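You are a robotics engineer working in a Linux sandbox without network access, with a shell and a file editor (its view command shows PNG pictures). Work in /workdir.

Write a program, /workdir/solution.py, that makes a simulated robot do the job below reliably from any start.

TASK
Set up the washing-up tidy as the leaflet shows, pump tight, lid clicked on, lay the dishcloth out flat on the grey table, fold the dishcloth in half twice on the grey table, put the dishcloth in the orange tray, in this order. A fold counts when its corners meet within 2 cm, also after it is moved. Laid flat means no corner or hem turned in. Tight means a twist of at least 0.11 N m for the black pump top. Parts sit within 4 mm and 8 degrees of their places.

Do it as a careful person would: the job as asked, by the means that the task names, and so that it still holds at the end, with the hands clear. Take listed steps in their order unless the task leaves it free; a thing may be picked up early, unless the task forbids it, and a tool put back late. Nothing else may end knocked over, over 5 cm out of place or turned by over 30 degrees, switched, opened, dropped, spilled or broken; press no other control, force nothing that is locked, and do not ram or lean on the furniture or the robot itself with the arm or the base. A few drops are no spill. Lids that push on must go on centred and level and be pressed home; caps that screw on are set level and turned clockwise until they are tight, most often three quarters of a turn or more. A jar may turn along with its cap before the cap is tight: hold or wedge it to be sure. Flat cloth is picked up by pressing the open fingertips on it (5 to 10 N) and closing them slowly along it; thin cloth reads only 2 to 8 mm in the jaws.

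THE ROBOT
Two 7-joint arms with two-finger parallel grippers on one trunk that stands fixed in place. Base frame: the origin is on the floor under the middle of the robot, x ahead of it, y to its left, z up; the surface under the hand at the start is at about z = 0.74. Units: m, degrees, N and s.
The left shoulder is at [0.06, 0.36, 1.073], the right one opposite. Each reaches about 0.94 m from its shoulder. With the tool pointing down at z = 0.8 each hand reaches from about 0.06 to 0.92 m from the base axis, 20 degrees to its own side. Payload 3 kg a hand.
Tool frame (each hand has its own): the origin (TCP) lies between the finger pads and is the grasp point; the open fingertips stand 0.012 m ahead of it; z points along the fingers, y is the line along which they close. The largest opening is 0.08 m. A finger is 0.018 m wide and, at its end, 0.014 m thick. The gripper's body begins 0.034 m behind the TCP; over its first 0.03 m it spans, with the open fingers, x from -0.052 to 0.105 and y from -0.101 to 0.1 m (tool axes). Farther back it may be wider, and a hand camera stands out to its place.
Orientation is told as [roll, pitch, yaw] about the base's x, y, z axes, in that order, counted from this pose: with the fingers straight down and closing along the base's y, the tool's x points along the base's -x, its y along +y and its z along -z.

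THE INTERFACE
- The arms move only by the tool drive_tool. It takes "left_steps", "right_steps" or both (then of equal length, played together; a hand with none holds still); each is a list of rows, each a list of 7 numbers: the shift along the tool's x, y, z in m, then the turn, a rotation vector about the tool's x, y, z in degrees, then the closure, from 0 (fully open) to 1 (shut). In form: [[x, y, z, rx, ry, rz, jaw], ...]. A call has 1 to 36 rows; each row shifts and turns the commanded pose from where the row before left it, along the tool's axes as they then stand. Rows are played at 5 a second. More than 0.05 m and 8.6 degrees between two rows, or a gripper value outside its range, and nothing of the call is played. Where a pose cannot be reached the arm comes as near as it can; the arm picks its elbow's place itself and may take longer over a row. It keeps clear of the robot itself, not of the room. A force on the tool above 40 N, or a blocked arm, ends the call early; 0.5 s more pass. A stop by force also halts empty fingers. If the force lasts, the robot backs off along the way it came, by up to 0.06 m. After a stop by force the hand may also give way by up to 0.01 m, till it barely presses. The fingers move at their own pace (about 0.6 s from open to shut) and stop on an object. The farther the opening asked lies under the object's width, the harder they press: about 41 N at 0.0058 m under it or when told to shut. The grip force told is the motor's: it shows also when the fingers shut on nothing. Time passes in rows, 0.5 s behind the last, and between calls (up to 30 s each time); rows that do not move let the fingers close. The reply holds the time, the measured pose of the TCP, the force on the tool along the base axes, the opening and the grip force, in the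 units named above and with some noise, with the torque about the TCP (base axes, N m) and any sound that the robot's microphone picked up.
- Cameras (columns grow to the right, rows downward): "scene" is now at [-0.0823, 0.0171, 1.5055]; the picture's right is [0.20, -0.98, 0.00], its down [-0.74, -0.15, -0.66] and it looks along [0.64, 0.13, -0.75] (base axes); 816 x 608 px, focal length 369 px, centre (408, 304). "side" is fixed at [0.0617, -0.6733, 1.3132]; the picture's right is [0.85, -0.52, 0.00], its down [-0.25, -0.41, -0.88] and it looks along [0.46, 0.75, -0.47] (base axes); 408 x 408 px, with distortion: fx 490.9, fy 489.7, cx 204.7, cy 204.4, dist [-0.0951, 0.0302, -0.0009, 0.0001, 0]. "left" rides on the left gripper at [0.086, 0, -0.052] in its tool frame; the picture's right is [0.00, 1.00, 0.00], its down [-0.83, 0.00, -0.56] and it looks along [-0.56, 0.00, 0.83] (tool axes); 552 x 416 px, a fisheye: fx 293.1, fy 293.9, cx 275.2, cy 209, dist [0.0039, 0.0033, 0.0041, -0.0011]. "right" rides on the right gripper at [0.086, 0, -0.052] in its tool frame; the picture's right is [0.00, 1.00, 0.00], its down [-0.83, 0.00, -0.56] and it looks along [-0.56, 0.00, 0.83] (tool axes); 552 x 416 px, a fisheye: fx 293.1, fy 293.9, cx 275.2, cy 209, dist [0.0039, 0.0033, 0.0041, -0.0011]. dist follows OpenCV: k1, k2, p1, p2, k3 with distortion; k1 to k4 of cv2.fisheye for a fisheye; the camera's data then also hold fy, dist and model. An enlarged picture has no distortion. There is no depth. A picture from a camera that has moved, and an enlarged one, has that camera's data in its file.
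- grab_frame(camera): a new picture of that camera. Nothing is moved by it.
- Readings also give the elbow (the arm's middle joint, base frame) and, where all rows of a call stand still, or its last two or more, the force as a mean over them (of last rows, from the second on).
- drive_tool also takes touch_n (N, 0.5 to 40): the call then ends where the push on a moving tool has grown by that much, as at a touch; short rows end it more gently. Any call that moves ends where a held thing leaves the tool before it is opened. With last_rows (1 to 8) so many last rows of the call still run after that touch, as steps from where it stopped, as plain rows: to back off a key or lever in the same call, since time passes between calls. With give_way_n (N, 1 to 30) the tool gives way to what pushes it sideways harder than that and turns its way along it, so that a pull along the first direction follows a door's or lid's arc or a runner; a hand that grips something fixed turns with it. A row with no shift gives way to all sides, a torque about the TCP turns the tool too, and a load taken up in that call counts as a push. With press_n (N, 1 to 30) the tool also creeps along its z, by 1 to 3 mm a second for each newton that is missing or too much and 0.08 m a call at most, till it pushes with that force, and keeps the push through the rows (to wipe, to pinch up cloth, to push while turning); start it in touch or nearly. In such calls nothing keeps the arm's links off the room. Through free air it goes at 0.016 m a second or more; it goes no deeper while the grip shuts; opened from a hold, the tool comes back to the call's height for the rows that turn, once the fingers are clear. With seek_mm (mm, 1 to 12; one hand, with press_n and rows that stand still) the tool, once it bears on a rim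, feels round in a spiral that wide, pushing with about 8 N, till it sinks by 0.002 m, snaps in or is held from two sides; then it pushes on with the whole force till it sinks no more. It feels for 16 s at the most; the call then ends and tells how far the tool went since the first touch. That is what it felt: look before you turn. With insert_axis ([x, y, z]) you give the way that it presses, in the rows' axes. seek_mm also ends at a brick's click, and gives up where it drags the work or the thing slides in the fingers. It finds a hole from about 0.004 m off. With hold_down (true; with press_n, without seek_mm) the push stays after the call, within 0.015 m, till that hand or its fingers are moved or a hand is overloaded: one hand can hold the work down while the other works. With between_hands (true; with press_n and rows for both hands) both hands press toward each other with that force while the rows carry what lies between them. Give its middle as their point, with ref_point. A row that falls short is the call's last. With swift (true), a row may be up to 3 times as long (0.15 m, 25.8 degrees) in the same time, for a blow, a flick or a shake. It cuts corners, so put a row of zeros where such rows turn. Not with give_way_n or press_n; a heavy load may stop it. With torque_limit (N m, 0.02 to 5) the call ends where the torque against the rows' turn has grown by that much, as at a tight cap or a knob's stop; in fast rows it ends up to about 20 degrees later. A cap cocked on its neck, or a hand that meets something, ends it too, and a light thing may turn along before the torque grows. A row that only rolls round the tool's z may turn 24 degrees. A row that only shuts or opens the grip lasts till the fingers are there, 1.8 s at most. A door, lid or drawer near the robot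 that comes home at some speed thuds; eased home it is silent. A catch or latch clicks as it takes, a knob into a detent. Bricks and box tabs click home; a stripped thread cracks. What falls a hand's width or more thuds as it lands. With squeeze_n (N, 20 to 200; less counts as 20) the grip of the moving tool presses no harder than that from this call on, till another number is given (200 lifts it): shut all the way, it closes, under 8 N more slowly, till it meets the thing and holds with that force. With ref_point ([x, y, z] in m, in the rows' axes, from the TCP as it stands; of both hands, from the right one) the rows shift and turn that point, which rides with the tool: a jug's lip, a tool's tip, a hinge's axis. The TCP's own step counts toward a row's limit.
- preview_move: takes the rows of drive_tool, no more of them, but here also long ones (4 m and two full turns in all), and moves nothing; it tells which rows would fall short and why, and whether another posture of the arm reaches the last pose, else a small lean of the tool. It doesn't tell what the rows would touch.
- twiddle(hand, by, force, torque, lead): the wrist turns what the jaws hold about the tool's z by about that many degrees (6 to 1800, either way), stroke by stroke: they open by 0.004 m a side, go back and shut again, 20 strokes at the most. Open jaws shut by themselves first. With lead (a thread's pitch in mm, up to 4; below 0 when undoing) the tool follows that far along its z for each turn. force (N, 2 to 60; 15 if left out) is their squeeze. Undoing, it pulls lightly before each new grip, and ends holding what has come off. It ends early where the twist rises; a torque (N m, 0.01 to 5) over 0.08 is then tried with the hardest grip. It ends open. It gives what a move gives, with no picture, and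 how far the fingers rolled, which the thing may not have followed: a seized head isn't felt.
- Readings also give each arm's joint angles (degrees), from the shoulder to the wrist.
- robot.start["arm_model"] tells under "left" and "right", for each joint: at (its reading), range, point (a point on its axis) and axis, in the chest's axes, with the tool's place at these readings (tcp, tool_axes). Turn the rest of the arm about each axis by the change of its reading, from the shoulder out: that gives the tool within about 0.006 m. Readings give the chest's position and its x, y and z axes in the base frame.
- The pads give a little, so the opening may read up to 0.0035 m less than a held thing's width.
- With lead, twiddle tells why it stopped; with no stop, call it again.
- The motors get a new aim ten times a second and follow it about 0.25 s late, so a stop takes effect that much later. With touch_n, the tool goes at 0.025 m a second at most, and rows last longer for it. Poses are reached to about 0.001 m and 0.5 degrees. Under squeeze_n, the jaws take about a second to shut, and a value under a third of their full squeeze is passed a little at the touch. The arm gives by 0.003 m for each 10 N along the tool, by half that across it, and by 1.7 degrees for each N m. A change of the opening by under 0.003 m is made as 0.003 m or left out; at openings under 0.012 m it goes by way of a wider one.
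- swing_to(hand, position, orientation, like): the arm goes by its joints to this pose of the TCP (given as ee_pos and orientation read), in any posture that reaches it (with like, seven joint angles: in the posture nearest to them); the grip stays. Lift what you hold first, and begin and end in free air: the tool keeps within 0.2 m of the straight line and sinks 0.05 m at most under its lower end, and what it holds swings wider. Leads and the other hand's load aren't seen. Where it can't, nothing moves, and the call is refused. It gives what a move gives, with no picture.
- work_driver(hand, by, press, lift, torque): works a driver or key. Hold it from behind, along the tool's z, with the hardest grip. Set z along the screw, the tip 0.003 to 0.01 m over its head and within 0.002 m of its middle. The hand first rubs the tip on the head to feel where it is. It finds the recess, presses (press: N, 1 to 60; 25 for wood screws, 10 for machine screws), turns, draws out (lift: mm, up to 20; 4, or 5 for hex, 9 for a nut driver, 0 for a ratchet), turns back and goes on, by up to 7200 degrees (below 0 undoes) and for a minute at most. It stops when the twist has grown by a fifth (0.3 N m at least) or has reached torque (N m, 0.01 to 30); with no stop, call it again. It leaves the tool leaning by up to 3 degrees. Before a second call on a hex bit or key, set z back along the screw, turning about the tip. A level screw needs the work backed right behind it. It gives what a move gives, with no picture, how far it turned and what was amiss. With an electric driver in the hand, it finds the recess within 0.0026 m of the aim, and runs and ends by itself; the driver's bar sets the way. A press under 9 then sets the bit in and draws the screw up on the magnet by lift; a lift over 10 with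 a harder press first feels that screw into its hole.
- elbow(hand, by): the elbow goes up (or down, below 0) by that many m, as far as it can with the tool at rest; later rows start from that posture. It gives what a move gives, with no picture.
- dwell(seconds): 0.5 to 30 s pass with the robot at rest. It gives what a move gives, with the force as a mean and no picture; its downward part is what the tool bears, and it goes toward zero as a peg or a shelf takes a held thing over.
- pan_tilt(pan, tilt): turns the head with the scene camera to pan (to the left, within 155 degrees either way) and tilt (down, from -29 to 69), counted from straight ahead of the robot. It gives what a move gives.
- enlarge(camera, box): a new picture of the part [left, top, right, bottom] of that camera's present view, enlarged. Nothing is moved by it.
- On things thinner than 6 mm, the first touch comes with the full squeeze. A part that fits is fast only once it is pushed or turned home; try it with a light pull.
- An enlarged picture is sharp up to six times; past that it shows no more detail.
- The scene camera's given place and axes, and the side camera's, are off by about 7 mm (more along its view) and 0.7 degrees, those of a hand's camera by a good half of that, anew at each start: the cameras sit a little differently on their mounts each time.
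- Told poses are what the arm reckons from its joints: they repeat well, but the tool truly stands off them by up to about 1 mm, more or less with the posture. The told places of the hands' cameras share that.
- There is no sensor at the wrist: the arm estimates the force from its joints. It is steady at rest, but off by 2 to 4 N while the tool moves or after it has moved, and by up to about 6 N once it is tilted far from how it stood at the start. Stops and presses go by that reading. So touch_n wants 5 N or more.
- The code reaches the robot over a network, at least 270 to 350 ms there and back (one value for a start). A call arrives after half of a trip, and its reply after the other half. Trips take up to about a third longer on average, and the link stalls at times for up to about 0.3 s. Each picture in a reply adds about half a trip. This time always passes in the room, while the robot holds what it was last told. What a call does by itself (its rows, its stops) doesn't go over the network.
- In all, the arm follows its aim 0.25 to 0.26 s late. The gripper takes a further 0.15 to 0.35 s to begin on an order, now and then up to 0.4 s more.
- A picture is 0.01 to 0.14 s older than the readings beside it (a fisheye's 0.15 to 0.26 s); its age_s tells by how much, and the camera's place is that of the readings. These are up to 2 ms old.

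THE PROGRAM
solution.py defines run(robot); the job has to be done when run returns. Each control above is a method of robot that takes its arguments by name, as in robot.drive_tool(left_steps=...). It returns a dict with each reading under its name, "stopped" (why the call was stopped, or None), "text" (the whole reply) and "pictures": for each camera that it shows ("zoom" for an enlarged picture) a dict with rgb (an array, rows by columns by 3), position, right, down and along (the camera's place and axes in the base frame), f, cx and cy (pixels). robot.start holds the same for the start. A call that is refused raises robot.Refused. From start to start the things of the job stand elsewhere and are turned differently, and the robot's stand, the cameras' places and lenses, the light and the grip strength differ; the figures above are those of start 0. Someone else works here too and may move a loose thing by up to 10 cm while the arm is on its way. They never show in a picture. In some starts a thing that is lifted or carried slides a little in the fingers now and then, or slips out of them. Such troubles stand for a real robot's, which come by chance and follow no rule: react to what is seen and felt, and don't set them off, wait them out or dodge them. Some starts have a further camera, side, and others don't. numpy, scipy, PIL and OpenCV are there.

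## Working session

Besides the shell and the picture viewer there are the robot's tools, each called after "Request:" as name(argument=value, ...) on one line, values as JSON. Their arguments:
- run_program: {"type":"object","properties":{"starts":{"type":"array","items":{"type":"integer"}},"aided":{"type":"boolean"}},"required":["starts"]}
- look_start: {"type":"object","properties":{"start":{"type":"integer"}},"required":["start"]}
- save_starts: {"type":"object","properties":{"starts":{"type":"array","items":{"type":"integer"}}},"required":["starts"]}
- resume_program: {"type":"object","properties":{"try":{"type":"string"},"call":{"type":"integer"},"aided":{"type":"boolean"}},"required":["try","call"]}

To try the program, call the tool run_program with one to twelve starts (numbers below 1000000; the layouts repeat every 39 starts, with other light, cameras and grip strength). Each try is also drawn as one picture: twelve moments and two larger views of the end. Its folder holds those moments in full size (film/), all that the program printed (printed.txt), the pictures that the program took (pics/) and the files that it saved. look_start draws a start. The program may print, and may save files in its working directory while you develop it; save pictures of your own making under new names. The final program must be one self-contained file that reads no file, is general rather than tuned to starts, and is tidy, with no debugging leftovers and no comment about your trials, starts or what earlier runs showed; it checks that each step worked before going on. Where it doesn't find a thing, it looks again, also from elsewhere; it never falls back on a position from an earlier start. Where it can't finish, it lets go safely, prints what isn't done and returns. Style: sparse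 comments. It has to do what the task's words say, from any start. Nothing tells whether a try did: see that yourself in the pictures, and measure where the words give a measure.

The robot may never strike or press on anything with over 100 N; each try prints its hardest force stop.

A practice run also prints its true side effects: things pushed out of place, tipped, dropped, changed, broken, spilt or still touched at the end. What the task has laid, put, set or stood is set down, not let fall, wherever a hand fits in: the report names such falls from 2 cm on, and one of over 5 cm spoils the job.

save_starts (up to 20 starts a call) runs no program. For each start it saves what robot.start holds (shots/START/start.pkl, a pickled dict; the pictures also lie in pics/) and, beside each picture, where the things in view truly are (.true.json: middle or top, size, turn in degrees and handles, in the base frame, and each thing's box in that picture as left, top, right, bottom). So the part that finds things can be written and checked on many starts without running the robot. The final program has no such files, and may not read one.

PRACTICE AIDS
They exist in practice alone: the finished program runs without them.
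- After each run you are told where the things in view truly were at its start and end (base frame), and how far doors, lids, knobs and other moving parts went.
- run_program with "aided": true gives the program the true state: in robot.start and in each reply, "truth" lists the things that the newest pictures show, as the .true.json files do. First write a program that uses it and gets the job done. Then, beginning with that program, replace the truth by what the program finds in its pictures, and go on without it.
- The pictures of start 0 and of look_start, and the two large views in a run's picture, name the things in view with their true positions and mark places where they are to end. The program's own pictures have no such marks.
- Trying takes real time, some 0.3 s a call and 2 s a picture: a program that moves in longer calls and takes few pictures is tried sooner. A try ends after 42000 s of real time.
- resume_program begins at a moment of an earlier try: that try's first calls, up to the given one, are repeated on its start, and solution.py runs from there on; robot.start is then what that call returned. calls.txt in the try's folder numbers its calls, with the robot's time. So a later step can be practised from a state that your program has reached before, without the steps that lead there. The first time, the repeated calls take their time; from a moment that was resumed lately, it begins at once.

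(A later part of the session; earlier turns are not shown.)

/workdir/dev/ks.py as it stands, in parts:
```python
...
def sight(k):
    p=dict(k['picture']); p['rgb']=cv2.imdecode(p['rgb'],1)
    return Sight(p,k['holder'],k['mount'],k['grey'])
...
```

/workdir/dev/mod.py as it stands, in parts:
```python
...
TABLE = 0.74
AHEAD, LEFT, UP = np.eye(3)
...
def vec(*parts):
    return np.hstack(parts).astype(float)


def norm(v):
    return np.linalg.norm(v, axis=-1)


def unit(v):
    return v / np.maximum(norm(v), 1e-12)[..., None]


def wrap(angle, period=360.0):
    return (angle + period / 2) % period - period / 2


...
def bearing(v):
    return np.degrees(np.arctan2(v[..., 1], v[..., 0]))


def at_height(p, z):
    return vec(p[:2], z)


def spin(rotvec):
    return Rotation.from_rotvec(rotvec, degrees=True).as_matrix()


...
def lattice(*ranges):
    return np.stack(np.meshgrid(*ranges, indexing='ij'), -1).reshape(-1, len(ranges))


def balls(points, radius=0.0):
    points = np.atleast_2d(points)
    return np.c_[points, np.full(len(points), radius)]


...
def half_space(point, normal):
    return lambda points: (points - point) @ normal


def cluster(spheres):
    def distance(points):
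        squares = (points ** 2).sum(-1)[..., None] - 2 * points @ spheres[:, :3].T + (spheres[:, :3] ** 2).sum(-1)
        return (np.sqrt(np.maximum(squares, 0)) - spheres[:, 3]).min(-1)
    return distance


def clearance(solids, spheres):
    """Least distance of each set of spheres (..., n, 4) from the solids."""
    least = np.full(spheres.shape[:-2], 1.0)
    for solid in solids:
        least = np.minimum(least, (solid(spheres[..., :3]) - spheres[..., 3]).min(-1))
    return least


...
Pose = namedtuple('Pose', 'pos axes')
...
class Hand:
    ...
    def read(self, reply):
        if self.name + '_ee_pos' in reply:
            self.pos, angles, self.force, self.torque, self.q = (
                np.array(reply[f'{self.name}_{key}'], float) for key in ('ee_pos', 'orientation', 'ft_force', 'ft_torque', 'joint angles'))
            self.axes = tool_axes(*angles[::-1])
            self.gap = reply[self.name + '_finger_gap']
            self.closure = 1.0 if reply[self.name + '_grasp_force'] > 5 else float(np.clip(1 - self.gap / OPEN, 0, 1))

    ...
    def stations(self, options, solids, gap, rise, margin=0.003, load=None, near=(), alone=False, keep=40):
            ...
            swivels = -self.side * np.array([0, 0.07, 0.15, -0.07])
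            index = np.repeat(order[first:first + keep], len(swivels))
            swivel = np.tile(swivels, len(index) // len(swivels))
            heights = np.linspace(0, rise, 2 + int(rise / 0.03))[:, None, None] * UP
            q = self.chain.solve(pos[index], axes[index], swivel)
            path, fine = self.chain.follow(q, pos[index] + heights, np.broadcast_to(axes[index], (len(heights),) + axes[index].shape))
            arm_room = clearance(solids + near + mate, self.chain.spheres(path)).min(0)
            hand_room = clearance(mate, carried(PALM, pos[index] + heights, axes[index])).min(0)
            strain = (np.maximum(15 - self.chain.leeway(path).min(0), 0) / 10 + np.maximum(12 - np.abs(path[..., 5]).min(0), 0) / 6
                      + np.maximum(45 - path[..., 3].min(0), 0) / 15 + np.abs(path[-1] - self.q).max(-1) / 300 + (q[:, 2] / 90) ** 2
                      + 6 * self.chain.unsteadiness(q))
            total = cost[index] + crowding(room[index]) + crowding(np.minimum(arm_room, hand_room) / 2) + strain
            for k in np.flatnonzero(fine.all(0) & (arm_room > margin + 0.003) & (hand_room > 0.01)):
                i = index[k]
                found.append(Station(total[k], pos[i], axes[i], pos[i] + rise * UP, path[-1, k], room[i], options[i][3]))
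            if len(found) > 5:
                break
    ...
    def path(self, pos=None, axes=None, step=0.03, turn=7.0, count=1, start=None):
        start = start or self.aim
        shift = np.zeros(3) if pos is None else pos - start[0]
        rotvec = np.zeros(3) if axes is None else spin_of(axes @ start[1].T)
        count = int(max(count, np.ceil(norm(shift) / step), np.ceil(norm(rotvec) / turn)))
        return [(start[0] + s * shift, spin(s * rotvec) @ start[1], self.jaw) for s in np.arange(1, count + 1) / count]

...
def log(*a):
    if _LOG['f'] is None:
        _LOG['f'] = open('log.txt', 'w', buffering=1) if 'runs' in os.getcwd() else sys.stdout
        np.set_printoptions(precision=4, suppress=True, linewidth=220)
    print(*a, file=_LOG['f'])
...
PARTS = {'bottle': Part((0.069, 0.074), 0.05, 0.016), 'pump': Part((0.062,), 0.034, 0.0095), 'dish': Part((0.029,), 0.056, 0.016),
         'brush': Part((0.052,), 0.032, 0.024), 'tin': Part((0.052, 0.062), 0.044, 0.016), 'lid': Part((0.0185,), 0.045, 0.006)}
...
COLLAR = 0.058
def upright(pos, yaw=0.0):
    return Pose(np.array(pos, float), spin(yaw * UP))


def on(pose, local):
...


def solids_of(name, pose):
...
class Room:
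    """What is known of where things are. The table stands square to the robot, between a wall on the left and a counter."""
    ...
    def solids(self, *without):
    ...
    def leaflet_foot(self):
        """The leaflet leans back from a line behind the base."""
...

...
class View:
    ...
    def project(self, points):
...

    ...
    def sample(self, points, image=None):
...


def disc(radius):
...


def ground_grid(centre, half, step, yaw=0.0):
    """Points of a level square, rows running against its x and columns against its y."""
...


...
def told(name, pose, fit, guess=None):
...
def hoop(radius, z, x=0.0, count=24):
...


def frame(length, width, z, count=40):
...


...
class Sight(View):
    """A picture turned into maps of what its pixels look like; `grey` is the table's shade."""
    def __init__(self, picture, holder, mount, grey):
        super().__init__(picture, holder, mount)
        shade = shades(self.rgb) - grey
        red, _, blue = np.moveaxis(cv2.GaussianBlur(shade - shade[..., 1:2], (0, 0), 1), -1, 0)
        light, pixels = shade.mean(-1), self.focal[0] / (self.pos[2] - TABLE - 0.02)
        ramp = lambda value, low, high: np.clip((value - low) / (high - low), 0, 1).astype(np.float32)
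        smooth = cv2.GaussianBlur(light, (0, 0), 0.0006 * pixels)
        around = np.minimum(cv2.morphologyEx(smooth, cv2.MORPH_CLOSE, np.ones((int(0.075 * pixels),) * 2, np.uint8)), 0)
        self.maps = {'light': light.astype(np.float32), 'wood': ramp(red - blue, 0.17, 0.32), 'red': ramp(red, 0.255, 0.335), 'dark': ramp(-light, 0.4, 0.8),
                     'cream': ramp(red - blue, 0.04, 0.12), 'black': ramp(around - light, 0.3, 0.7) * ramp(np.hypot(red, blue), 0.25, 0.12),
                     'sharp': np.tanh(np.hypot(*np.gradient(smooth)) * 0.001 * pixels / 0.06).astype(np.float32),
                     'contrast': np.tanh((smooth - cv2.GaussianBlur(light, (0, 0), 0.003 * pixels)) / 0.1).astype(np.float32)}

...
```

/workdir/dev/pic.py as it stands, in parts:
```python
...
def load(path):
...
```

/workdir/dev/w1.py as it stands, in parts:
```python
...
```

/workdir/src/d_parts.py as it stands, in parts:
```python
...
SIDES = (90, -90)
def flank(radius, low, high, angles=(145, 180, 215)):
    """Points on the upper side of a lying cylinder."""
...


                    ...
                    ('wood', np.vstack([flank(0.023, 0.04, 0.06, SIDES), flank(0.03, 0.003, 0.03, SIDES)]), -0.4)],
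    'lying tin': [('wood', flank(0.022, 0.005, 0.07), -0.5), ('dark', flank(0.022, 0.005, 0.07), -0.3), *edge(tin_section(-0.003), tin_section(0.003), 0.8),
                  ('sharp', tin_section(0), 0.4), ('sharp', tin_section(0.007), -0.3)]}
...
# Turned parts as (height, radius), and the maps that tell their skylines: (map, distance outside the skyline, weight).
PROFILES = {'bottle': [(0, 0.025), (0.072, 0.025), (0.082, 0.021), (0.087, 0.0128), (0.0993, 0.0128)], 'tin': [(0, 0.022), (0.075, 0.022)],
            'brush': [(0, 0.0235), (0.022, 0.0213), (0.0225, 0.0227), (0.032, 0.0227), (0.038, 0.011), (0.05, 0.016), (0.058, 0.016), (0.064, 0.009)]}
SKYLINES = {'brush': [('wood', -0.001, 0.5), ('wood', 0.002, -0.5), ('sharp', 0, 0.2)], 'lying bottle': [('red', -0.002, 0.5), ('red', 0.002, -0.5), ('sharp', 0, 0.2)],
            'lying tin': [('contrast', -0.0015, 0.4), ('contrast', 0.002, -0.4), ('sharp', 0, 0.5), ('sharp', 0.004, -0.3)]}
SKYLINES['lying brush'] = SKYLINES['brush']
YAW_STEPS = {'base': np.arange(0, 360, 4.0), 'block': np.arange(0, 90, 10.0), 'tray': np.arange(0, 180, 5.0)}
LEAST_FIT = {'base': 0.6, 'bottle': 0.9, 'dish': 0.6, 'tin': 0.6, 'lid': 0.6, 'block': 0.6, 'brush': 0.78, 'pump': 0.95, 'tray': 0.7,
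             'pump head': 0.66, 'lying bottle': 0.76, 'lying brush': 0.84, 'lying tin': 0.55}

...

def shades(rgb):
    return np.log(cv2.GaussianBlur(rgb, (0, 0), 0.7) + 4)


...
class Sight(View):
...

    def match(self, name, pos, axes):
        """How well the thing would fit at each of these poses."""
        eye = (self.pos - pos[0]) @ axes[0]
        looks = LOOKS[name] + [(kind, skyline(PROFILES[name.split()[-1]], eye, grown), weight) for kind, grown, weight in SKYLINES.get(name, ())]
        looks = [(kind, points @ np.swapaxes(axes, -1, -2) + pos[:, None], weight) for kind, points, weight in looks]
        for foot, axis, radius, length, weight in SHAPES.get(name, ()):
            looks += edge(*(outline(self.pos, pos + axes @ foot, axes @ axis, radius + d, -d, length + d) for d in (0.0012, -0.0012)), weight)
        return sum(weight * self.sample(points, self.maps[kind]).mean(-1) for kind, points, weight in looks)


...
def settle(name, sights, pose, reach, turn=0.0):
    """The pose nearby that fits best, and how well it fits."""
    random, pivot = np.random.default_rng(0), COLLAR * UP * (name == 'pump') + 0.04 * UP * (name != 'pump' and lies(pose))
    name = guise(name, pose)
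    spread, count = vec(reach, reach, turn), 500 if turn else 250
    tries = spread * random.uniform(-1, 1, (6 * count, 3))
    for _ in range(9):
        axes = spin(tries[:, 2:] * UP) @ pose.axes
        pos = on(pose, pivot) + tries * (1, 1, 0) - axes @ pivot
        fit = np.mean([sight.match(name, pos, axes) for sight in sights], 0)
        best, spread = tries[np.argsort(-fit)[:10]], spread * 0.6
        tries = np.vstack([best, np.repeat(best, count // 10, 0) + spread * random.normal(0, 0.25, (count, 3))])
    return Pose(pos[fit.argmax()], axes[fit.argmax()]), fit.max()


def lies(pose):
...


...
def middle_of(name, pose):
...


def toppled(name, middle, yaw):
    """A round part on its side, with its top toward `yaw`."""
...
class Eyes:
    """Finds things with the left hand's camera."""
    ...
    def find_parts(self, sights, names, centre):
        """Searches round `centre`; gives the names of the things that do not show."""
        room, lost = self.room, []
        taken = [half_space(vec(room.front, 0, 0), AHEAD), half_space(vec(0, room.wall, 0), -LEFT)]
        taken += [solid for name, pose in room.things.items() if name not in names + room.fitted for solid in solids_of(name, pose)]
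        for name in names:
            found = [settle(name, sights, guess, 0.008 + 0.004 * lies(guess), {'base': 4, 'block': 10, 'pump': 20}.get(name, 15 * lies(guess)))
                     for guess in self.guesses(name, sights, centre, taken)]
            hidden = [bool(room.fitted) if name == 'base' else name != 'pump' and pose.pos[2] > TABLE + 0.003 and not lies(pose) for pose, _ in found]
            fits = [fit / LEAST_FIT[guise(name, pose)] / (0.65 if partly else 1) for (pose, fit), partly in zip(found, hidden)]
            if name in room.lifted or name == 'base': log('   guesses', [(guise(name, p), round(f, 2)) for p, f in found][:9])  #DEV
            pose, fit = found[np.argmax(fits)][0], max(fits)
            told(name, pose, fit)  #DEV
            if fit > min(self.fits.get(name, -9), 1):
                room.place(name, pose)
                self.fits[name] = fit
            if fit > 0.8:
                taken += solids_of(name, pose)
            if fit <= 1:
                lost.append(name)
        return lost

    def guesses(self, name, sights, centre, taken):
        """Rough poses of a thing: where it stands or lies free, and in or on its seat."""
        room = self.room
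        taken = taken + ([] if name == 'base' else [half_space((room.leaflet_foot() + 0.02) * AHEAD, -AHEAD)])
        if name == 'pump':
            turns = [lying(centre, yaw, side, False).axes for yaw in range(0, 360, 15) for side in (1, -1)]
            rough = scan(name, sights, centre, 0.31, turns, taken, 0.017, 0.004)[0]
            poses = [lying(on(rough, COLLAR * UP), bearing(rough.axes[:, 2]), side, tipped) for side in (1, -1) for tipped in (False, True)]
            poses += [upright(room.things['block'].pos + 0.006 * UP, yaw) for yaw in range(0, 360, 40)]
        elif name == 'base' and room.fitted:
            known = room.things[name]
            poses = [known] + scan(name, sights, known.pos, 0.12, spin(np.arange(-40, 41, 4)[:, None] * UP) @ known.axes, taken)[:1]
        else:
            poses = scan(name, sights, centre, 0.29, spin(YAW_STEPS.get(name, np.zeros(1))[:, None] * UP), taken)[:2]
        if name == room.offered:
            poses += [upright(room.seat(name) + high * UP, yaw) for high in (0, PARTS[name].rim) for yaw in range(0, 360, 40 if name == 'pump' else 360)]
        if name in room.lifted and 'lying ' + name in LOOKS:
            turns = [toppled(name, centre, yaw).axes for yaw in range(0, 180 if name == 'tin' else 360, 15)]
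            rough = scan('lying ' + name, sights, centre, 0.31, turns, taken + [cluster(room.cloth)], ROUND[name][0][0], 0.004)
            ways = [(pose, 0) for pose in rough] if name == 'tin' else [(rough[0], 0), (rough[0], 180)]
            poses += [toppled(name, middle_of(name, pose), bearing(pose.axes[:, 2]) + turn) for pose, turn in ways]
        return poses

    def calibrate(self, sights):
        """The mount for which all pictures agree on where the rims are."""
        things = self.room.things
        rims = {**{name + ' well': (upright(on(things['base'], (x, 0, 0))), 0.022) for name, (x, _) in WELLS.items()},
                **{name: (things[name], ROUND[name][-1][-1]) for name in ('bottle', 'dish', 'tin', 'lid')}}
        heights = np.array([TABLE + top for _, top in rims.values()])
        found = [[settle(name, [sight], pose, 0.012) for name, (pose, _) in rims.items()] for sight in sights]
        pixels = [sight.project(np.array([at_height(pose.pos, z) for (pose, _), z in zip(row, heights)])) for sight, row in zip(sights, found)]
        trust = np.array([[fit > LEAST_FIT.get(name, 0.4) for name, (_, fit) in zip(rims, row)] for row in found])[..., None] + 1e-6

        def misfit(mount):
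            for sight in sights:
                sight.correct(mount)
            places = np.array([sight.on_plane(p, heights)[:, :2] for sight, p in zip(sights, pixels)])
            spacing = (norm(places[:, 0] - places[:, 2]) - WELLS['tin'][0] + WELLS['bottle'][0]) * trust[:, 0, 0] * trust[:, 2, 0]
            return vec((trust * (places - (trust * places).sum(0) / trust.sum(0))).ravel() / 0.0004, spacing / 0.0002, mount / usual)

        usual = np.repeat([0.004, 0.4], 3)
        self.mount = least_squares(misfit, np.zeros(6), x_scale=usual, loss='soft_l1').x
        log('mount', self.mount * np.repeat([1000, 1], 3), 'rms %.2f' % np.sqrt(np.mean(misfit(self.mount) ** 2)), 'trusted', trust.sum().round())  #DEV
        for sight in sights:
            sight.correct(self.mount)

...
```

```bash
cd /workdir; cp -r src /tmp/src_047; sed -i 's/np.maximum(12 - np.abs(path\[..., 5\]).min(0), 0) \/ 6/np.maximum(12 - path[..., 5].min(0), 0) \/ 6/' src/a_core.py; grep -n "12 - " src/a_core.py
python3 - <<'E'
import re
p='/workdir/src/d_parts.py'; s=open(p).read()
s=s.replace("""self.maps = {'light': light.astype(np.float32), 'wood'""","""self.maps = {'light': light.astype(np.float32), 'warm': (red - blue).astype(np.float32), 'wood'""")
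open(p,'w').write(s)
E
sh dev/b.sh r_mix mod; cd dev; cat > w2.py <<'E'
import sys,glob,os,pickle; sys.path.insert(0,'/workdir/dev')
import mod; from mod import *
from w1 import sights as load
def triples(run):
    """Surveys of a try: (n, Sights, record of the last picture)."""
    S=[s for s in load(run) if not s['wide']]; i=0
    while i+2<len(S):
        a=S[i:i+3]
        if a[2]['n']-a[0]['n']<=8 and all(x['tcp'][1]>0.0 and x['tcp'][2]>1.03 for x in a) and 'base' in a[2]['things'] and i>3: yield a; i+=3
        else: i+=1
def mk(s):
    p=dict(s['picture']); p['rgb']=cv2.imdecode(p['rgb'],1)
    return Sight(p,s['holder'],s['mount'],s['grey'])
def true_pose(name,t):
    c=np.array(t['centre'])
    return upright(at_height(c,t['foot_top_z'][0]),t['yaw'])
if __name__=='__main__':
  for d in sorted(glob.glob('/workdir/runs/047_start*')):
    a=next(triples(d.split('/')[-1])); s=mk(a[0]); th={k:Pose(*v) for k,v in a[0]['things'].items()}; T=a[0]['truth']
    def v(pose,pts):
        x=s.sample(on(pose,pts)[None],s.maps['warm'])[0]; return '%5.2f %5.2f %5.2f |'%tuple(np.percentile(x,[5,50,95]))
    out='base '+v(th['base'],frame(0.206,0.07,0.022))+' well '+v(th['base'],hoop(0.012,0.006,0.07))
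    for k,pts in (('brush',hoop(0.012,0.058)),('lid',hoop(0.015,0.017)),('dish',hoop(0.0265,0.028)),('tin',hoop(0.02,0.075)),('bottle',hoop(0.02,0.076))):
        if k in th: out+=' '+k+' '+v(th[k],pts)
    out+=' table '+v(upright(vec(0.5,0.3,TABLE)),hoop(0.1,0,count=100))
    print(d[-4:],out)
E
python3 w2.py
```

```text
319:            strain = (np.maximum(15 - self.chain.leeway(path).min(0), 0) / 10 + np.maximum(12 - path[..., 5].min(0), 0) / 6
4017 base  0.60  0.70  0.75 | well  0.71  0.73  0.76 | brush  0.45  0.49  0.55 | lid  0.45  0.48  0.51 | dish  0.09  0.15  0.22 | tin -0.03  0.03  0.07 | bottle  0.44  0.78  0.92 | table -0.01  0.01  0.48 |
4018 base  0.66  0.70  0.74 | well  0.66  0.70  0.76 | brush  0.42  0.48  0.54 | lid  0.39  0.42  0.45 | dish  0.11  0.14  0.17 | tin -0.08  0.01  0.06 | table -0.02  0.01  0.90 |
4019 base  0.66  0.71  1.31 | well  0.67  0.71  0.75 | brush  0.43  0.48  0.55 | lid  0.46  0.50  0.51 | dish  0.11  0.14  0.18 | tin -0.05  0.02  0.07 | bottle  0.53  0.83  0.96 | table -0.01  0.00  0.48 |
4020 base  0.69  0.73  0.77 | well  0.72  0.77  0.83 | brush  0.43  0.49  0.54 | lid  0.44  0.47  0.50 | dish  0.11  0.13  0.16 | tin -0.01  0.01  0.05 | table -0.01  0.01  0.24 |
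4021 base  0.62  0.68  0.90 | well  0.70  0.75  0.80 | brush  0.12  0.43  0.52 | lid  0.46  0.50  0.52 | dish  0.04  0.07  0.13 | tin -0.03  0.02  0.04 | bottle  0.49  0.79  1.09 | table -0.02 -0.00  0.03 |
4022 base  0.66  0.71  0.76 | well  0.73  0.77  0.89 | brush  0.46  0.50  0.56 | lid  0.45  0.48  0.50 | dish  0.12  0.13  0.15 | tin -0.04  0.02  0.04 | table -0.01  0.01  0.50 |
4025 base  0.65  0.70  0.75 | well  0.63  0.67  0.73 | brush  0.45  0.50  0.52 | lid  0.50  0.53  0.56 | dish  0.13  0.16  0.17 | tin -0.02  0.03  0.05 | table -0.01  0.01  0.78 |
4026 base  0.73  0.76  0.80 | well  0.75  0.81  0.95 | brush  0.43  0.50  0.60 | lid  0.51  0.54  0.57 | dish  0.16  0.18  0.22 | tin -0.03  0.07  0.10 | table  0.00  0.05  0.32 |
4027 base  0.69  0.72  0.76 | well  0.69  0.74  0.82 | brush  0.46  0.50  0.56 | lid  0.45  0.49  0.52 | dish  0.10  0.12  0.13 | tin -0.06  0.02  0.05 | table -0.01  0.01  0.17 |
4029 base  0.68  0.73  0.79 | well  0.71  0.74  0.81 | brush  0.46  0.51  0.57 | lid  0.48  0.52  0.55 | dish  0.11  0.12  0.14 | tin -0.02  0.02  0.06 | table -0.00  0.02  0.45 |
4031 base  0.64  0.69  0.74 | well  0.65  0.66  0.71 | brush  0.38  0.45  0.54 | lid  0.43  0.46  0.49 | dish  0.10  0.12  0.13 | tin -0.10 -0.01  0.03 | table -0.02  0.01  0.91 |
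4033 base  0.56  0.69  0.76 | well  0.66  0.69  0.72 | brush  0.44  0.49  0.54 | lid  0.44  0.48  0.50 | dish  0.11  0.12  0.16 | tin -0.01  0.02  0.04 | bottle  0.57  0.78  1.02 | table -0.01  0.00  0.43 |
```

```bash
cd /workdir/dev; cat > w3.py <<'E'
from w2 import *
ramp = lambda value, low, high: np.clip((value - low) / (high - low), 0, 1).astype(np.float32)
def hue(s,name):
    m=s.maps; w=m['warm']
    if name in ('brush','lid'): return ramp(w,0.25,0.35)*ramp(w,0.64,0.57)*(1-m['red'])
    if name=='dish': return m['cream']*(1-m['wood'])*ramp(m['light'],-0.3,0)
    if name=='tin': return cv2.dilate(m['sharp']*(1-m['wood']),disc(4))
    return m[{'bottle':'red','pump':'black'}[name]]
def hunch(name,sights,centre,room):
    grid=ground_grid(centre,0.33,0.004)
    taken=[half_space(vec(room.front, 0, 0), AHEAD), half_space(vec(0, room.wall-0.012, 0), -LEFT),cluster(room.cloth),half_space((room.leaflet_foot() + 0.02) * AHEAD, -AHEAD)]
    taken+=[s for n,p in room.things.items() if n not in (name,'base') for s in solids_of(n,p)]
    free=clearance(taken,balls(grid.reshape(-1,3)+0.015*UP)[:,None]).reshape(grid.shape[:2])>0.004
    zs=np.arange(0.015,0.06,0.01)
    V=np.array([cv2.GaussianBlur(free*np.min([s.sample(grid+z*UP,hue(s,name)) for s in sights],0),(0,0),3) for z in zs])
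    k,i,j=np.unravel_index(V.argmax(),V.shape); best=V.max()
    far=norm(grid-grid[i,j])>0.07
    return grid[i,j]+zs[k]*UP,best,(V*far).max()
if __name__=='__main__':
  res={}
  for run in sys.argv[1:]:
   for d in sorted(glob.glob('/workdir/runs/%s*'%run)):
    last={}
    for a in triples(d.split('/')[-1]):
        r=a[2]; room=Room(); room.front,room.wall=r['edges']; room.things={k:Pose(*v) for k,v in r['things'].items()}; T=r['truth']; S=None
        c=T['dishcloth']; room.cloth=balls([vec(np.array(c['centre'][:2])+dd,TABLE+.008) for dd in lattice(*[np.arange(-.075,.076,.025)]*2)],.03)
        for name in PARTS:
            if name in r['fitted'] or name not in T: continue
            t=T[name]; cen=np.array(t['centre'])
            odd=t['tilt']>20 or (t['foot_top_z'][0]>0.75 and name!='pump')
            if not odd or (name in last and norm(last[name]-cen)<0.01): continue
            last[name]=cen; S=S or [mk(x) for x in a]
            p,b,sec=hunch(name,S,vec(room.front + 0.23, room.wall - 0.25, TABLE),room)
            print(d[14:],r['n'],name,'tilt %.0f'%t['tilt'],cen.round(3),'err',((p-cen)*1000).round(),'best %.2f second %.2f'%(b,sec),'!!!'*int(norm((p-cen)[:2])>0.03))
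E
python3 w3.py 047 046_start243 046_start236 046_start242 046_start245 046_start251 2>&1 | cut -c1-150
```

```text
047_start4017 50 pump tilt 107 [0.509 0.313 0.767] err [ 17. -11. -12.] best 0.75 second 0.40 
047_start4017 70 pump tilt 90 [0.572 0.33  0.754] err [ -6. -20.   1.] best 0.78 second 0.40 
047_start4017 202 dish tilt 90 [0.596 0.341 0.768] err [ 6. -7. 17.] best 0.51 second 0.08 
047_start4017 226 dish tilt 90 [0.551 0.303 0.767] err [ 3. -5. 18.] best 0.50 second 0.05 
047_start4017 250 dish tilt 90 [0.52  0.251 0.767] err [ 6. -1. 28.] best 0.50 second 0.05 
047_start4017 274 dish tilt 90 [0.489 0.202 0.768] err [ 1.  0. 27.] best 0.55 second 0.09 
047_start4018 33 bottle tilt 90 [0.535 0.395 0.765] err [-9. 10. 10.] best 0.82 second 0.26 
047_start4018 33 pump tilt 90 [0.469 0.185 0.754] err [25. 16.  1.] best 0.74 second 0.31 !!!
047_start4018 66 bottle tilt 90 [0.553 0.216 0.765] err [-7. 17.  0.] best 0.85 second 0.23 
047_start4018 293 brush tilt 92 [0.328 0.339 0.763] err [ 6. 10. -8.] best 0.87 second 0.11 
047_start4018 339 brush tilt 92 [0.329 0.349 0.763] err [ 5.  8. -8.] best 0.88 second 0.10 
047_start4019 51 pump tilt 108 [0.443 0.263 0.761] err [-23.  14.  -6.] best 0.74 second 0.31 
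047_start4019 71 pump tilt 90 [0.533 0.228 0.754] err [-17. -15.   1.] best 0.77 second 0.32 
047_start4020 33 bottle tilt 90 [0.317 0.43  0.765] err [  9.  21. -10.] best 0.91 second 0.28 
047_start4020 33 pump tilt 90 [0.602 0.292 0.754] err [-12.  23.   1.] best 0.71 second 0.33 
047_start4020 54 bottle tilt 90 [0.376 0.299 0.765] err [  6.  20. -10.] best 0.83 second 0.22 
047_start4020 112 pump tilt 90 [0.499 0.139 0.754] err [-21.   4.  11.] best 0.54 second 0.31 
047_start4020 301 brush tilt 92 [0.524 0.327 0.023] err [ 226. -216.  772.] best 0.24 second 0.12 !!!
047_start4021 50 pump tilt 108 [0.442 0.509 0.766] err [ 24.  -2. -11.] best 0.78 second 0.11 
047_start4021 70 pump tilt 90 [0.663 0.291 0.758] err [ -5. -16.  -3.] best 0.75 second 0.11 
047_start4021 249 dish tilt 90 [0.453 0.564 0.768] err [  1. -13.  17.] best 0.46 second 0.11 
047_start4022 33 bottle tilt 90 [0.598 0.449 0.765] err [  5.   4. -10.] best 0.95 second 0.34 
047_start4022 33 pump tilt 90 [0.511 0.507 0.754] err [ 16. -18.   1.] best 0.76 second 0.32 
047_start4022 53 bottle tilt 90 [0.496 0.144 0.765] err [3. 5. 0.] best 0.84 second 0.29 
047_start4022 110 pump tilt 90 [0.598 0.419 0.754] err [  5. -18.   1.] best 0.83 second 0.30 
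047_start4022 130 pump tilt 90 [0.651 0.48  0.754] err [ -4. -23.   1.] best 0.77 second 0.32 
047_start4022 332 dish tilt 0 [0.666 0.352 0.776] err [133.  17.  19.] best 0.15 second 0.14 !!!
047_start4025 33 bottle tilt 90 [0.393 0.436 0.765] err [-0. -7.  0.] best 0.93 second 0.23 
047_start4025 33 pump tilt 90 [0.376 0.184 0.754] err [-11. -19.   1.] best 0.79 second 0.35 
047_start4026 33 bottle tilt 90 [0.642 0.337 0.765] err [23. 11.  0.] best 0.80 second 0.48 
047_start4026 33 pump tilt 107 [0.703 0.486 0.761] err [26. -6. -6.] best 0.72 second 0.38 
047_start4026 53 bottle tilt 90 [0.696 0.261 0.765] err [-3. 15.  0.] best 0.82 second 0.48 
047_start4026 111 pump tilt 107 [0.806 0.533 0.761] err [-25. -17.  -6.] best 0.64 second 0.06 !!!
047_start4026 131 pump tilt 90 [0.597 0.146 0.754] err [-20.  -2.   1.] best 0.79 second 0.05 
047_start4026 272 dish tilt 61 [0.66  0.388 0.77 ] err [ -7. -12.  15.] best 0.45 second 0.21 
047_start4026 296 dish tilt 90 [0.674 0.331 0.768] err [ -1. -11.   7.] best 0.54 second 0.15 
047_start4027 33 bottle tilt 91 [0.589 0.4   0.765] err [-14.  19.  10.] best 0.82 second 0.29 
047_start4027 49 bottle tilt 90 [0.593 0.39  0.765] err [ 6.  5. 10.] best 0.75 second 0.24 
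047_start4027 65 bottle tilt 90 [0.575 0.438 0.765] err [ 8.  1. 10.] best 0.74 second 0.25 
047_start4027 86 bottle tilt 90 [0.381 0.11  0.765] err [6. 5. 0.] best 0.77 second 0.22 
047_start4027 150 pump tilt 121 [0.674 0.357 0.783] err [  9. -14.  -8.] best 0.46 second 0.46 
047_start4029 33 pump tilt 90 [0.479 0.454 0.754] err [21. 11.  1.] best 0.78 second 0.44 
047_start4029 71 pump tilt 108 [0.526 0.372 0.761] err [10. 17. -6.] best 0.77 second 0.45 
047_start4029 91 pump tilt 107 [0.63  0.146 0.761] err [  6. -13.   4.] best 0.60 second 0.44 
047_start4029 262 brush tilt 92 [0.444 0.252 0.763] err [16.  9. 22.] best 0.73 second 0.09 
047_start4031 33 bottle tilt 90 [0.59  0.384 0.765] err [ -3.  -4. -10.] best 0.94 second 0.17 
047_start4031 33 pump tilt 90 [0.475 0.383 0.754] err [-24.   5.   1.] best 0.73 second 0.25 
047_start4031 92 bottle tilt 90 [0.546 0.138 0.765] err [-15.  14.   0.] best 0.84 second 0.26 
047_start4031 290 brush tilt 92 [0.704 0.285 0.762] err [ -1. -13.   3.] best 0.78 second 0.09 
047_start4031 315 brush tilt 92 [0.698 0.226 0.763] err [ -3. -14.  12.] best 0.75 second 0.09 
047_start4031 331 brush tilt 92 [0.695 0.165 0.762] err [ -4. -13.  13.] best 0.74 second 0.09 
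047_start4031 351 brush tilt 92 [0.514 0.138 0.762] err [-11.   2.   3.] best 0.80 second 0.09 
047_start4031 410 tin tilt 90 [0.506 0.475 0.762] err [ 25. -11.  -7.] best 0.84 second 0.66 
047_start4031 433 tin tilt 90 [0.536 0.438 0.762] err [ 11. -14.  -7.] best 0.80 second 0.65 
047_start4033 50 pump tilt 90 [0.642 0.303 0.754] err [15. 20.  1.] best 0.64 second 0.20 
047_start4033 70 pump tilt 107 [0.473 0.146 0.761] err [16. 21. -6.] best 0.76 second 0.20 
047_start4033 277 brush tilt 92 [0.925 0.495 0.763] err [-144. -140.   -8.] best 0.10 second 0.08 !!!
046_start243 50 pump tilt 107 [0.477 0.148 0.761] err [ 21. -12.  -6.] best 0.79 second 0.13 
046_start243 231 brush tilt 150 [0.731 0.433 0.772] err [ 7.  3. 13.] best 0.90 second 0.08 
046_start236 31 bottle tilt 91 [0.481 0.384 0.765] err [2. 8. 0.] best 0.94 second 0.37 
046_start236 31 pump tilt 90 [0.487 0.263 0.754] err [-20. -11.   1.] best 0.72 second 0.56 
046_start236 51 bottle tilt 90 [0.386 0.063 0.765] err [  9.  25. -10.] best 0.62 second 0.34 
046_start236 299 tin tilt 90 [0.606 0.483 0.762] err [ -7. -15.  -7.] best 0.78 second 0.70 
046_start242 222 tin tilt 90 [0.416 0.35  0.762] err [ 17. -11.  13.] best 0.79 second 0.76 
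046_start245 51 pump tilt 108 [ 0.348 -0.002  0.761] err [-47. 183.  34.] best 0.31 second 0.29 !!!
046_start251 227 tin tilt 90 [0.342 0.051 0.762] err [399. 273.  33.] best 0.66 second 0.59 !!!
```

```bash
cd /workdir; python3 - <<'E'
p='/workdir/src/d_parts.py'; s=open(p).read()
old=s[s.index("        ramp = lambda value, low, high"):s.index("    def match(self, name, pos, axes):")]
new='''        smooth, warm = cv2.GaussianBlur(light, (0, 0), 0.0006 * pixels), red - blue
        around = np.minimum(cv2.morphologyEx(smooth, cv2.MORPH_CLOSE, np.ones((int(0.075 * pixels),) * 2, np.uint8)), 0)
        maps = {'light': light, 'wood': ramp(warm, 0.17, 0.32), 'red': ramp(red, 0.255, 0.335), 'dark': ramp(-light, 0.4, 0.8), 'cream': ramp(warm, 0.04, 0.12),
                'black': ramp(around - light, 0.3, 0.7) * ramp(np.hypot(red, blue), 0.25, 0.12), 'paler than the base': ramp(warm, 0.62, 0.55),
                'sharp': np.tanh(np.hypot(*np.gradient(smooth)) * 0.001 * pixels / 0.06),
                'contrast': np.tanh((smooth - cv2.GaussianBlur(light, (0, 0), 0.003 * pixels)) / 0.1)}
        maps.update(beech=maps['wood'] * maps['paler than the base'], china=maps['cream'] * (1 - maps['wood']) * ramp(light, -0.3, 0))
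        self.maps = {kind: image.astype(np.float32) for kind, image in maps.items()}

'''
s=s.replace(old,new)
s=s.replace('''def shades(rgb):''','''def ramp(value, low, high):
    return np.clip((value - low) / (high - low), 0, 1)


def shades(rgb):''')
s=s.replace('''YAW_STEPS = {''','''HUES = {'bottle': 'red', 'pump': 'black', 'dish': 'china', 'brush': 'beech', 'lid': 'beech'}
YAW_STEPS = {''')
s=s.replace('''            told(name, pose, fit)  #DEV
            if fit > min(''','''            told(name, pose, fit)  #DEV
            if fit < 1 and name in PARTS and room.lifted:
                pose, fit = max((pose, fit), self.hunch(name, sights, centre), key=lambda find: find[1])
            if fit > min(''')
s=s.replace('''    def calibrate(self, sights):''','''    def hunch(self, name, sights, centre):
        """A rough pose of a part that lies askew, from its colour or from what it hides of the base; its fit stays under 1."""
        room, grid = self.room, ground_grid(centre, 0.33, 0.004)
        space = lambda solids: clearance(solids, balls(grid.reshape(-1, 3) + 0.012 * UP)[:, None]).reshape(grid.shape[:2])
        shows = lambda kind, z: np.min([sight.sample(grid + z * UP, sight.maps[kind]) for sight in sights], 0)
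        free = (space(room.solids(name, 'base', 'cloth')[1:]) > 0.01) & (grid[..., 0] > room.front) & (grid[..., 0] < room.leaflet_foot() + 0.02)
        layers = [(space(solids_of('base', room.things['base'])) < -0.004) * shows('paler than the base', 0.026)]
        layers += [shows(HUES[name], z) for z in (0.015, 0.025, 0.035, 0.045) if name in HUES]
        layer = max((cv2.GaussianBlur(free * layer, (0, 0), 3) for layer in layers), key=np.max)
        patches = ndimage.label(layer > 0.6 * layer.max() - 1e-6)[0]
        points = grid[patches == patches.flat[layer.argmax()]]
        axes = spin(bearing(np.linalg.svd(points - points.mean(0), full_matrices=False)[2][0]) * UP) @ spin([0, 90, 0])
        log('   HUNCH', name, points.mean(0), 'along %.0f score %.2f' % (bearing(axes[:, 2]), layer.max()))  #DEV
        return Pose(points.mean(0) + 0.025 * UP - middle_of(name, Pose(np.zeros(3), axes)), axes), min(2 * layer.max(), 0.9 + 0.09 * layer.max())

    def calibrate(self, sights):''')
open(p,'w').write(s)
E
sh dev/b.sh r_mix mod; cd dev; cat > w3.py <<'E'
from w2 import *
mod.log=lambda *a:None
if __name__=='__main__':
  for run in sys.argv[1:]:
   for d in sorted(glob.glob('/workdir/runs/%s*'%run)):
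    last={}
    for a in triples(d.split('/')[-1]):
        r=a[2]; room=Room(); room.front,room.wall=r['edges']; room.things={k:Pose(*v) for k,v in r['things'].items()}; T=r['truth']; S=None
        E=Eyes.__new__(Eyes); E.room=room
        for name in PARTS:
            if name in r['fitted'] or name not in T: continue
            t=T[name]; cen=np.array(t['centre'])
            odd=t['tilt']>20 or (t['foot_top_z'][0]>0.75 and name!='pump')
            if not odd or (name in last and norm(last[name]-cen)<0.01): continue
            last[name]=cen; S=S or [mk(x) for x in a]
            p,b=E.hunch(name,S,vec(room.front + 0.23, room.wall - 0.25, TABLE)); m=middle_of(name,p)
            if b<0.93 or norm((m-cen)[:2])>0.025 or name in('dish','tin') or t['tilt']>110: print(d[14:],r['n'],name,'tilt %.0f'%t['tilt'],cen.round(3),'err',((m-cen)*1000).round(),'fit %.2f along %.0f true %.0f'%(b,wrap(bearing(p.axes[:,2]),180),wrap(t['yaw']+90,180)),'!!!'*int(norm((m-cen)[:2])>0.03))
E
python3 w3.py 047 046_start243 046_start236 046_start242 046_start245 046_start251 2>&1 | cut -c1-150
```

```text
047_start4017 202 dish tilt 90 [0.596 0.341 0.768] err [ 5. -6. -3.] fit 0.95 along -29 true 51 
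047_start4017 226 dish tilt 90 [0.551 0.303 0.767] err [ 4. -6. -2.] fit 0.95 along -30 true 51 
047_start4017 250 dish tilt 90 [0.52  0.251 0.767] err [ 4. -5. -2.] fit 0.94 along -29 true 51 
047_start4017 274 dish tilt 90 [0.489 0.202 0.768] err [ 1. -5. -3.] fit 0.95 along -35 true 51 
047_start4018 33 pump tilt 90 [0.469 0.185 0.754] err [23. 15. 11.] fit 0.97 along 68 true 35 
047_start4019 51 pump tilt 108 [0.443 0.263 0.761] err [-24.  11.   4.] fit 0.97 along 37 true -69 
047_start4020 301 brush tilt 92 [0.524 0.327 0.023] err [-226.  -24.  742.] fit 0.33 along 77 true 17 !!!
047_start4021 50 pump tilt 108 [0.442 0.509 0.766] err [26. -1. -1.] fit 0.97 along 20 true 47 
047_start4021 249 dish tilt 90 [0.453 0.564 0.768] err [  0. -11.  -3.] fit 0.91 along -73 true 0 
047_start4022 332 dish tilt 0 [0.666 0.352 0.776] err [ 14.  -6. -11.] fit 0.97 along 73 true 5 
047_start4026 33 pump tilt 107 [0.703 0.486 0.761] err [26. -8.  4.] fit 0.96 along 25 true -65 
047_start4026 111 pump tilt 107 [0.806 0.533 0.761] err [-24. -15.   4.] fit 0.96 along -22 true 76 
047_start4026 272 dish tilt 61 [0.66  0.388 0.77 ] err [ -5. -12.  -5.] fit 0.73 along -86 true 0 
047_start4026 296 dish tilt 90 [0.674 0.331 0.768] err [ 0. -9. -3.] fit 0.95 along 82 true -6 
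047_start4027 150 pump tilt 121 [0.674 0.357 0.783] err [ 10. -10. -18.] fit 0.96 along -42 true -24 
047_start4031 410 tin tilt 90 [0.506 0.475 0.762] err [ 275. -107.    3.] fit 0.07 along -60 true 0 !!!
047_start4031 433 tin tilt 90 [0.536 0.438 0.762] err [243. -67.   3.] fit 0.09 along -24 true 0 !!!
047_start4033 50 pump tilt 90 [0.642 0.303 0.754] err [15. 24. 11.] fit 0.95 along -84 true 75 
047_start4033 70 pump tilt 107 [0.473 0.146 0.761] err [16. 23.  4.] fit 0.97 along 78 true 1 
047_start4033 277 brush tilt 92 [0.925 0.495 0.763] err [-143. -136.    2.] fit 0.18 along -69 true 76 !!!
046_start243 231 brush tilt 150 [0.731 0.433 0.772] err [ 9.  8. -7.] fit 0.98 along 38 true 5 
046_start236 299 tin tilt 90 [0.606 0.483 0.762] err [ 99. -49.   3.] fit 0.13 along 0 true 13 !!!
046_start242 222 tin tilt 90 [0.416 0.35  0.762] err [199.  98.   3.] fit 0.09 along -73 true -10 !!!
046_start245 51 pump tilt 108 [ 0.348 -0.002  0.761] err [176. 115.   4.] fit 0.80 along 5 true 15 !!!
046_start251 227 tin tilt 90 [0.342 0.051 0.762] err [385. 290.   3.] fit 0.05 along -76 true 44 !!!
```

```bash
cd /workdir; python3 - <<'E'
p='/workdir/src/d_parts.py'; s=open(p).read()
s=s.replace('''    'lying tin': [('wood', flank''','''    'lying dish': [('china', flank(0.028, 0.003, 0.025, (130, 155, 180, 205, 230)), 0.6), ('china', flank(0.037, 0.003, 0.025, SIDES), -0.2),
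                   ('china', lattice([-0.024], np.linspace(-0.012, 0.012, 5), [-0.008, 0.036]), -0.3)],
    'lying tin': [('wood', flank''')
s=s.replace(""" 'tin': [(0, 0.022), (0.075, 0.022)],
            'brush': [(0, 0.0235), (0.022, 0.0213), (0.0225, 0.0227), (0.032, 0.0227), (0.038, 0.011), (0.05, 0.016), (0.058, 0.016), (0.064, 0.009)]}""",""" 'tin': [(0, 0.022), (0.075, 0.022)],
            'brush': [(0, 0.0235), (0.022, 0.0213), (0.0225, 0.0227), (0.032, 0.0227), (0.038, 0.011), (0.05, 0.016), (0.058, 0.016), (0.064, 0.009)],
            'dish': [(0, 0.028), (0.028, 0.028)]}""")
s=s.replace("""('sharp', 0, 0.5), ('sharp', 0.004, -0.3)]}""","""('sharp', 0, 0.5), ('sharp', 0.004, -0.3)],
            'lying dish': [('contrast', -0.0015, 0.3), ('contrast', 0.002, -0.3), ('sharp', 0, 0.3)]}""")
s=s.replace("'lying tin': 0.55}","'lying tin': 0.55, 'lying dish': 0.75}")
s=s.replace("""    random, pivot = np.random.default_rng(0), COLLAR * UP * (name == 'pump') + 0.04 * UP * (name != 'pump' and lies(pose))
""","""    random, pivot = np.random.default_rng(0), middle_of(name, upright(np.zeros(3))) if name == 'pump' or lies(pose) else np.zeros(3)
""")
s=s.replace("range(0, 180 if name == 'tin' else 360, 15)]","range(0, 180 if name in CUPS else 360, 15)]")
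s=s.replace("for pose in rough] if name == 'tin' else","for pose in rough] if name in CUPS else")
s=s.replace("HUES = {","CUPS = ('dish', 'tin')\nHUES = {")
open(p,'w').write(s)
E
sh dev/b.sh r_mix mod; cd dev; cat > w4.py <<'E'
from w2 import *
mod.log=lambda *a:None
ims=[]
for run in sys.argv[1:]:
   for d in sorted(glob.glob('/workdir/runs/%s*'%run)):
    last=None
    for a in triples(d.split('/')[-1]):
        r=a[2]; room=Room(); room.front,room.wall=r['edges']; room.things={k:Pose(*v) for k,v in r['things'].items()}; T=r['truth']
        E=Eyes.__new__(Eyes); E.room=room; name='dish'; room.lifted={name}
        if name in r['fitted']: continue
        t=T[name]; cen=np.array(t['centre'])
        if last is not None and norm(last-cen)<0.01: continue
        c=T['dishcloth']; room.cloth=balls([vec(np.array(c['centre'][:2])+dd,TABLE+.008) for dd in lattice(*[np.arange(-.05,.051,.025)]*2)],.02)
        last=cen; S=[mk(x) for x in a]; centre=vec(room.front + 0.23, room.wall - 0.25, TABLE)
        taken = [half_space(vec(room.front, 0, 0), AHEAD), half_space(vec(0, room.wall, 0), -LEFT)]+solids_of('base',room.things['base'])
        found=[settle(name,S,g,0.008+0.004*lies(g),15*lies(g)) for g in E.guesses(name,S,centre,taken)]
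        print(d[14:],r['n'],'tilt %.0f'%t['tilt'],[('L' if lies(p) else 'U',round(float(f),2),int(1000*norm((middle_of(name,p)-cen)[:2]))) for p,f in found])
        if t['tilt']>20:
            p=max((x for x in found if lies(x[0])),key=lambda x:x[1])[0]; m=middle_of(name,p); row=[]
            for s in S:
                for flip in (0,180):
                    q=toppled(name,m,bearing(p.axes[:,2])+flip); f=unit(s.pos-on(q,0.028*UP))@q.axes[:,2]
                    L=lambda rr:s.sample(on(q,hoop(rr,0.028))[None],s.maps['light']).mean()
                    if f>0.05: print('     flip',flip,'facing %.2f'%f,'rim %.2f in %.2f %.2f'%(L(0.0265),L(0.019),L(0.006)))
                px=s.project(m).astype(int); im=np.clip(s.rgb[...,::-1]*1.4,0,255).astype(np.uint8); k=4
                im=cv2.resize(cv2.copyMakeBorder(im,50,50,50,50,0)[px[1]+10:px[1]+90,px[0]+10:px[0]+90],None,fx=k,fy=k)
                for z,col in((0,(255,0,0)),(0.028,(0,0,255))):
                    for u in (s.project(on(p,hoop(0.028,z)))-px+40.5)*k: cv2.circle(im,tuple(u.astype(int)),1,col,-1)
                row.append(im)
            ims.append(np.hstack(row))
ims+=[ims[0]*0]*(len(ims)%2)
cv2.imwrite('/tmp/w1.png',np.vstack([np.hstack(ims[i:i+2]) for i in range(0,len(ims),2)]))
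E
python3 w4.py 047_start4017 047_start4021 047_start4026 047_start4022 047_start4018 2>&1 | cut -c1-170
```

```text
047_start4017 50 tilt 0 [('U', 1.35, 1), ('U', 0.3, 177), ('L', 0.36, 387), ('L', 0.26, 399), ('L', 0.5, 422), ('L', 0.33, 400), ('L', 0.27, 408), ('L', 0.5, 2)]
047_start4017 202 tilt 90 [('U', 0.3, 81), ('U', 0.33, 10), ('L', 0.99, 0), ('L', 0.34, 298), ('L', 0.26, 315), ('L', 0.49, 292), ('L', 0.33, 277), ('L', 0.26, 344)]
     flip 180 facing 0.19 rim -0.22 in -0.09 -0.06
     flip 0 facing 0.19 rim -0.86 in -1.28 -1.26
047_start4017 226 tilt 90 [('U', 0.31, 125), ('U', 0.34, 2), ('L', 0.92, 0), ('L', 0.18, 343), ('L', 0.25, 331), ('L', 0.24, 333), ('L', 0.47, 347), ('L', 0.25, 319)]
     flip 0 facing 0.13 rim -0.82 in -1.21 -1.32
     flip 180 facing 0.06 rim -0.13 in -0.04 0.01
     flip 0 facing 0.31 rim -0.87 in -1.33 -1.38
047_start4017 250 tilt 90 [('U', 0.29, 188), ('U', 0.35, 5), ('L', 0.88, 0), ('L', 0.19, 344), ('L', 0.47, 396), ('L', 0.19, 343), ('L', 0.25, 340), ('L', 0.33, 364)]
     flip 0 facing 0.25 rim -0.70 in -1.19 -1.22
     flip 0 facing 0.42 rim -0.86 in -1.38 -1.44
047_start4017 274 tilt 90 [('U', 0.29, 245), ('U', 0.32, 7), ('L', 0.88, 1), ('L', 0.35, 356), ('L', 0.34, 356), ('L', 0.28, 407), ('L', 0.37, 446), ('L', 0.24, 425)]
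     flip 0 facing 0.36 rim -0.86 in -1.27 -1.33
     flip 0 facing 0.16 rim -0.81 in -1.12 -1.19
     flip 0 facing 0.52 rim -0.89 in -1.41 -1.45
047_start4021 50 tilt 0 [('U', 1.18, 0), ('U', 0.3, 190), ('L', 0.24, 259), ('L', 0.26, 508), ('L', 0.17, 67), ('L', 0.17, 129), ('L', 0.4, 423), ('L', 0.28, 445)]
047_start4021 249 tilt 90 [('U', 0.29, 197), ('U', 0.24, 4), ('L', 0.8, 0), ('L', 0.24, 271), ('L', 0.26, 514), ('L', 0.18, 75), ('L', 0.18, 143), ('L', 0.3, 458)]
     flip 0 facing 0.29 rim -0.59 in -0.97 -0.98
     flip 0 facing 0.15 rim -0.56 in -0.76 -0.78
     flip 0 facing 0.40 rim -0.65 in -0.99 -1.02
047_start4026 33 tilt 0 [('U', 1.22, 0), ('U', 0.5, 139), ('L', 0.39, 370), ('L', 0.4, 361), ('L', 0.32, 142), ('L', 0.36, 389), ('L', 0.27, 235), ('L', 0.3, 372)]
047_start4026 272 tilt 61 [('U', 0.41, 2), ('U', 0.31, 49), ('L', 0.8, 4), ('L', 0.4, 236), ('L', 0.31, 246), ('L', 0.49, 261), ('L', 0.27, 158), ('L', 0.28, 223)]
     flip 180 facing 0.08 rim -0.40 in -0.15 -0.00
     flip 180 facing 0.28 rim -0.37 in -0.40 -0.44
047_start4026 296 tilt 90 [('U', 0.36, 12), ('U', 0.38, 194), ('L', 0.98, 0), ('L', 0.98, 0), ('L', 0.34, 213), ('L', 0.3, 297), ('L', 0.27, 212), ('L', 0.45, 219)]
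     flip 180 facing 0.07 rim -0.19 in -0.12 -0.11
     flip 180 facing 0.22 rim -0.28 in -0.22 -0.20
047_start4022 33 tilt 0 [('U', 1.35, 1), ('U', 0.46, 213), ('L', 0.32, 449), ('L', 0.58, 439), ('L', 0.4, 457), ('L', 0.29, 519), ('L', 0.29, 440), ('L', 0.29, 55)]
047_start4022 332 tilt 0 [('U', 0.34, 117), ('U', 0.24, 232), ('L', 0.56, 199), ('L', 0.32, 135), ('L', 0.31, 197), ('L', 0.41, 196), ('L', 0.33, 16), ('L', 0.32, 155)]
047_start4018 33 tilt 0 [('U', 1.41, 0), ('U', 0.36, 154), ('L', 0.3, 284), ('L', 0.3, 275), ('L', 0.33, 404), ('L', 0.32, 342), ('L', 0.24, 233), ('L', 0.23, 189)]
047_start4018 254 tilt 0 [('U', 1.44, 0), ('U', 0.33, 180), ('L', 0.29, 275), ('L', 0.32, 442), ('L', 0.32, 454), ('L', 0.25, 23), ('L', 0.49, 2), ('L', 0.19, 434)]
```

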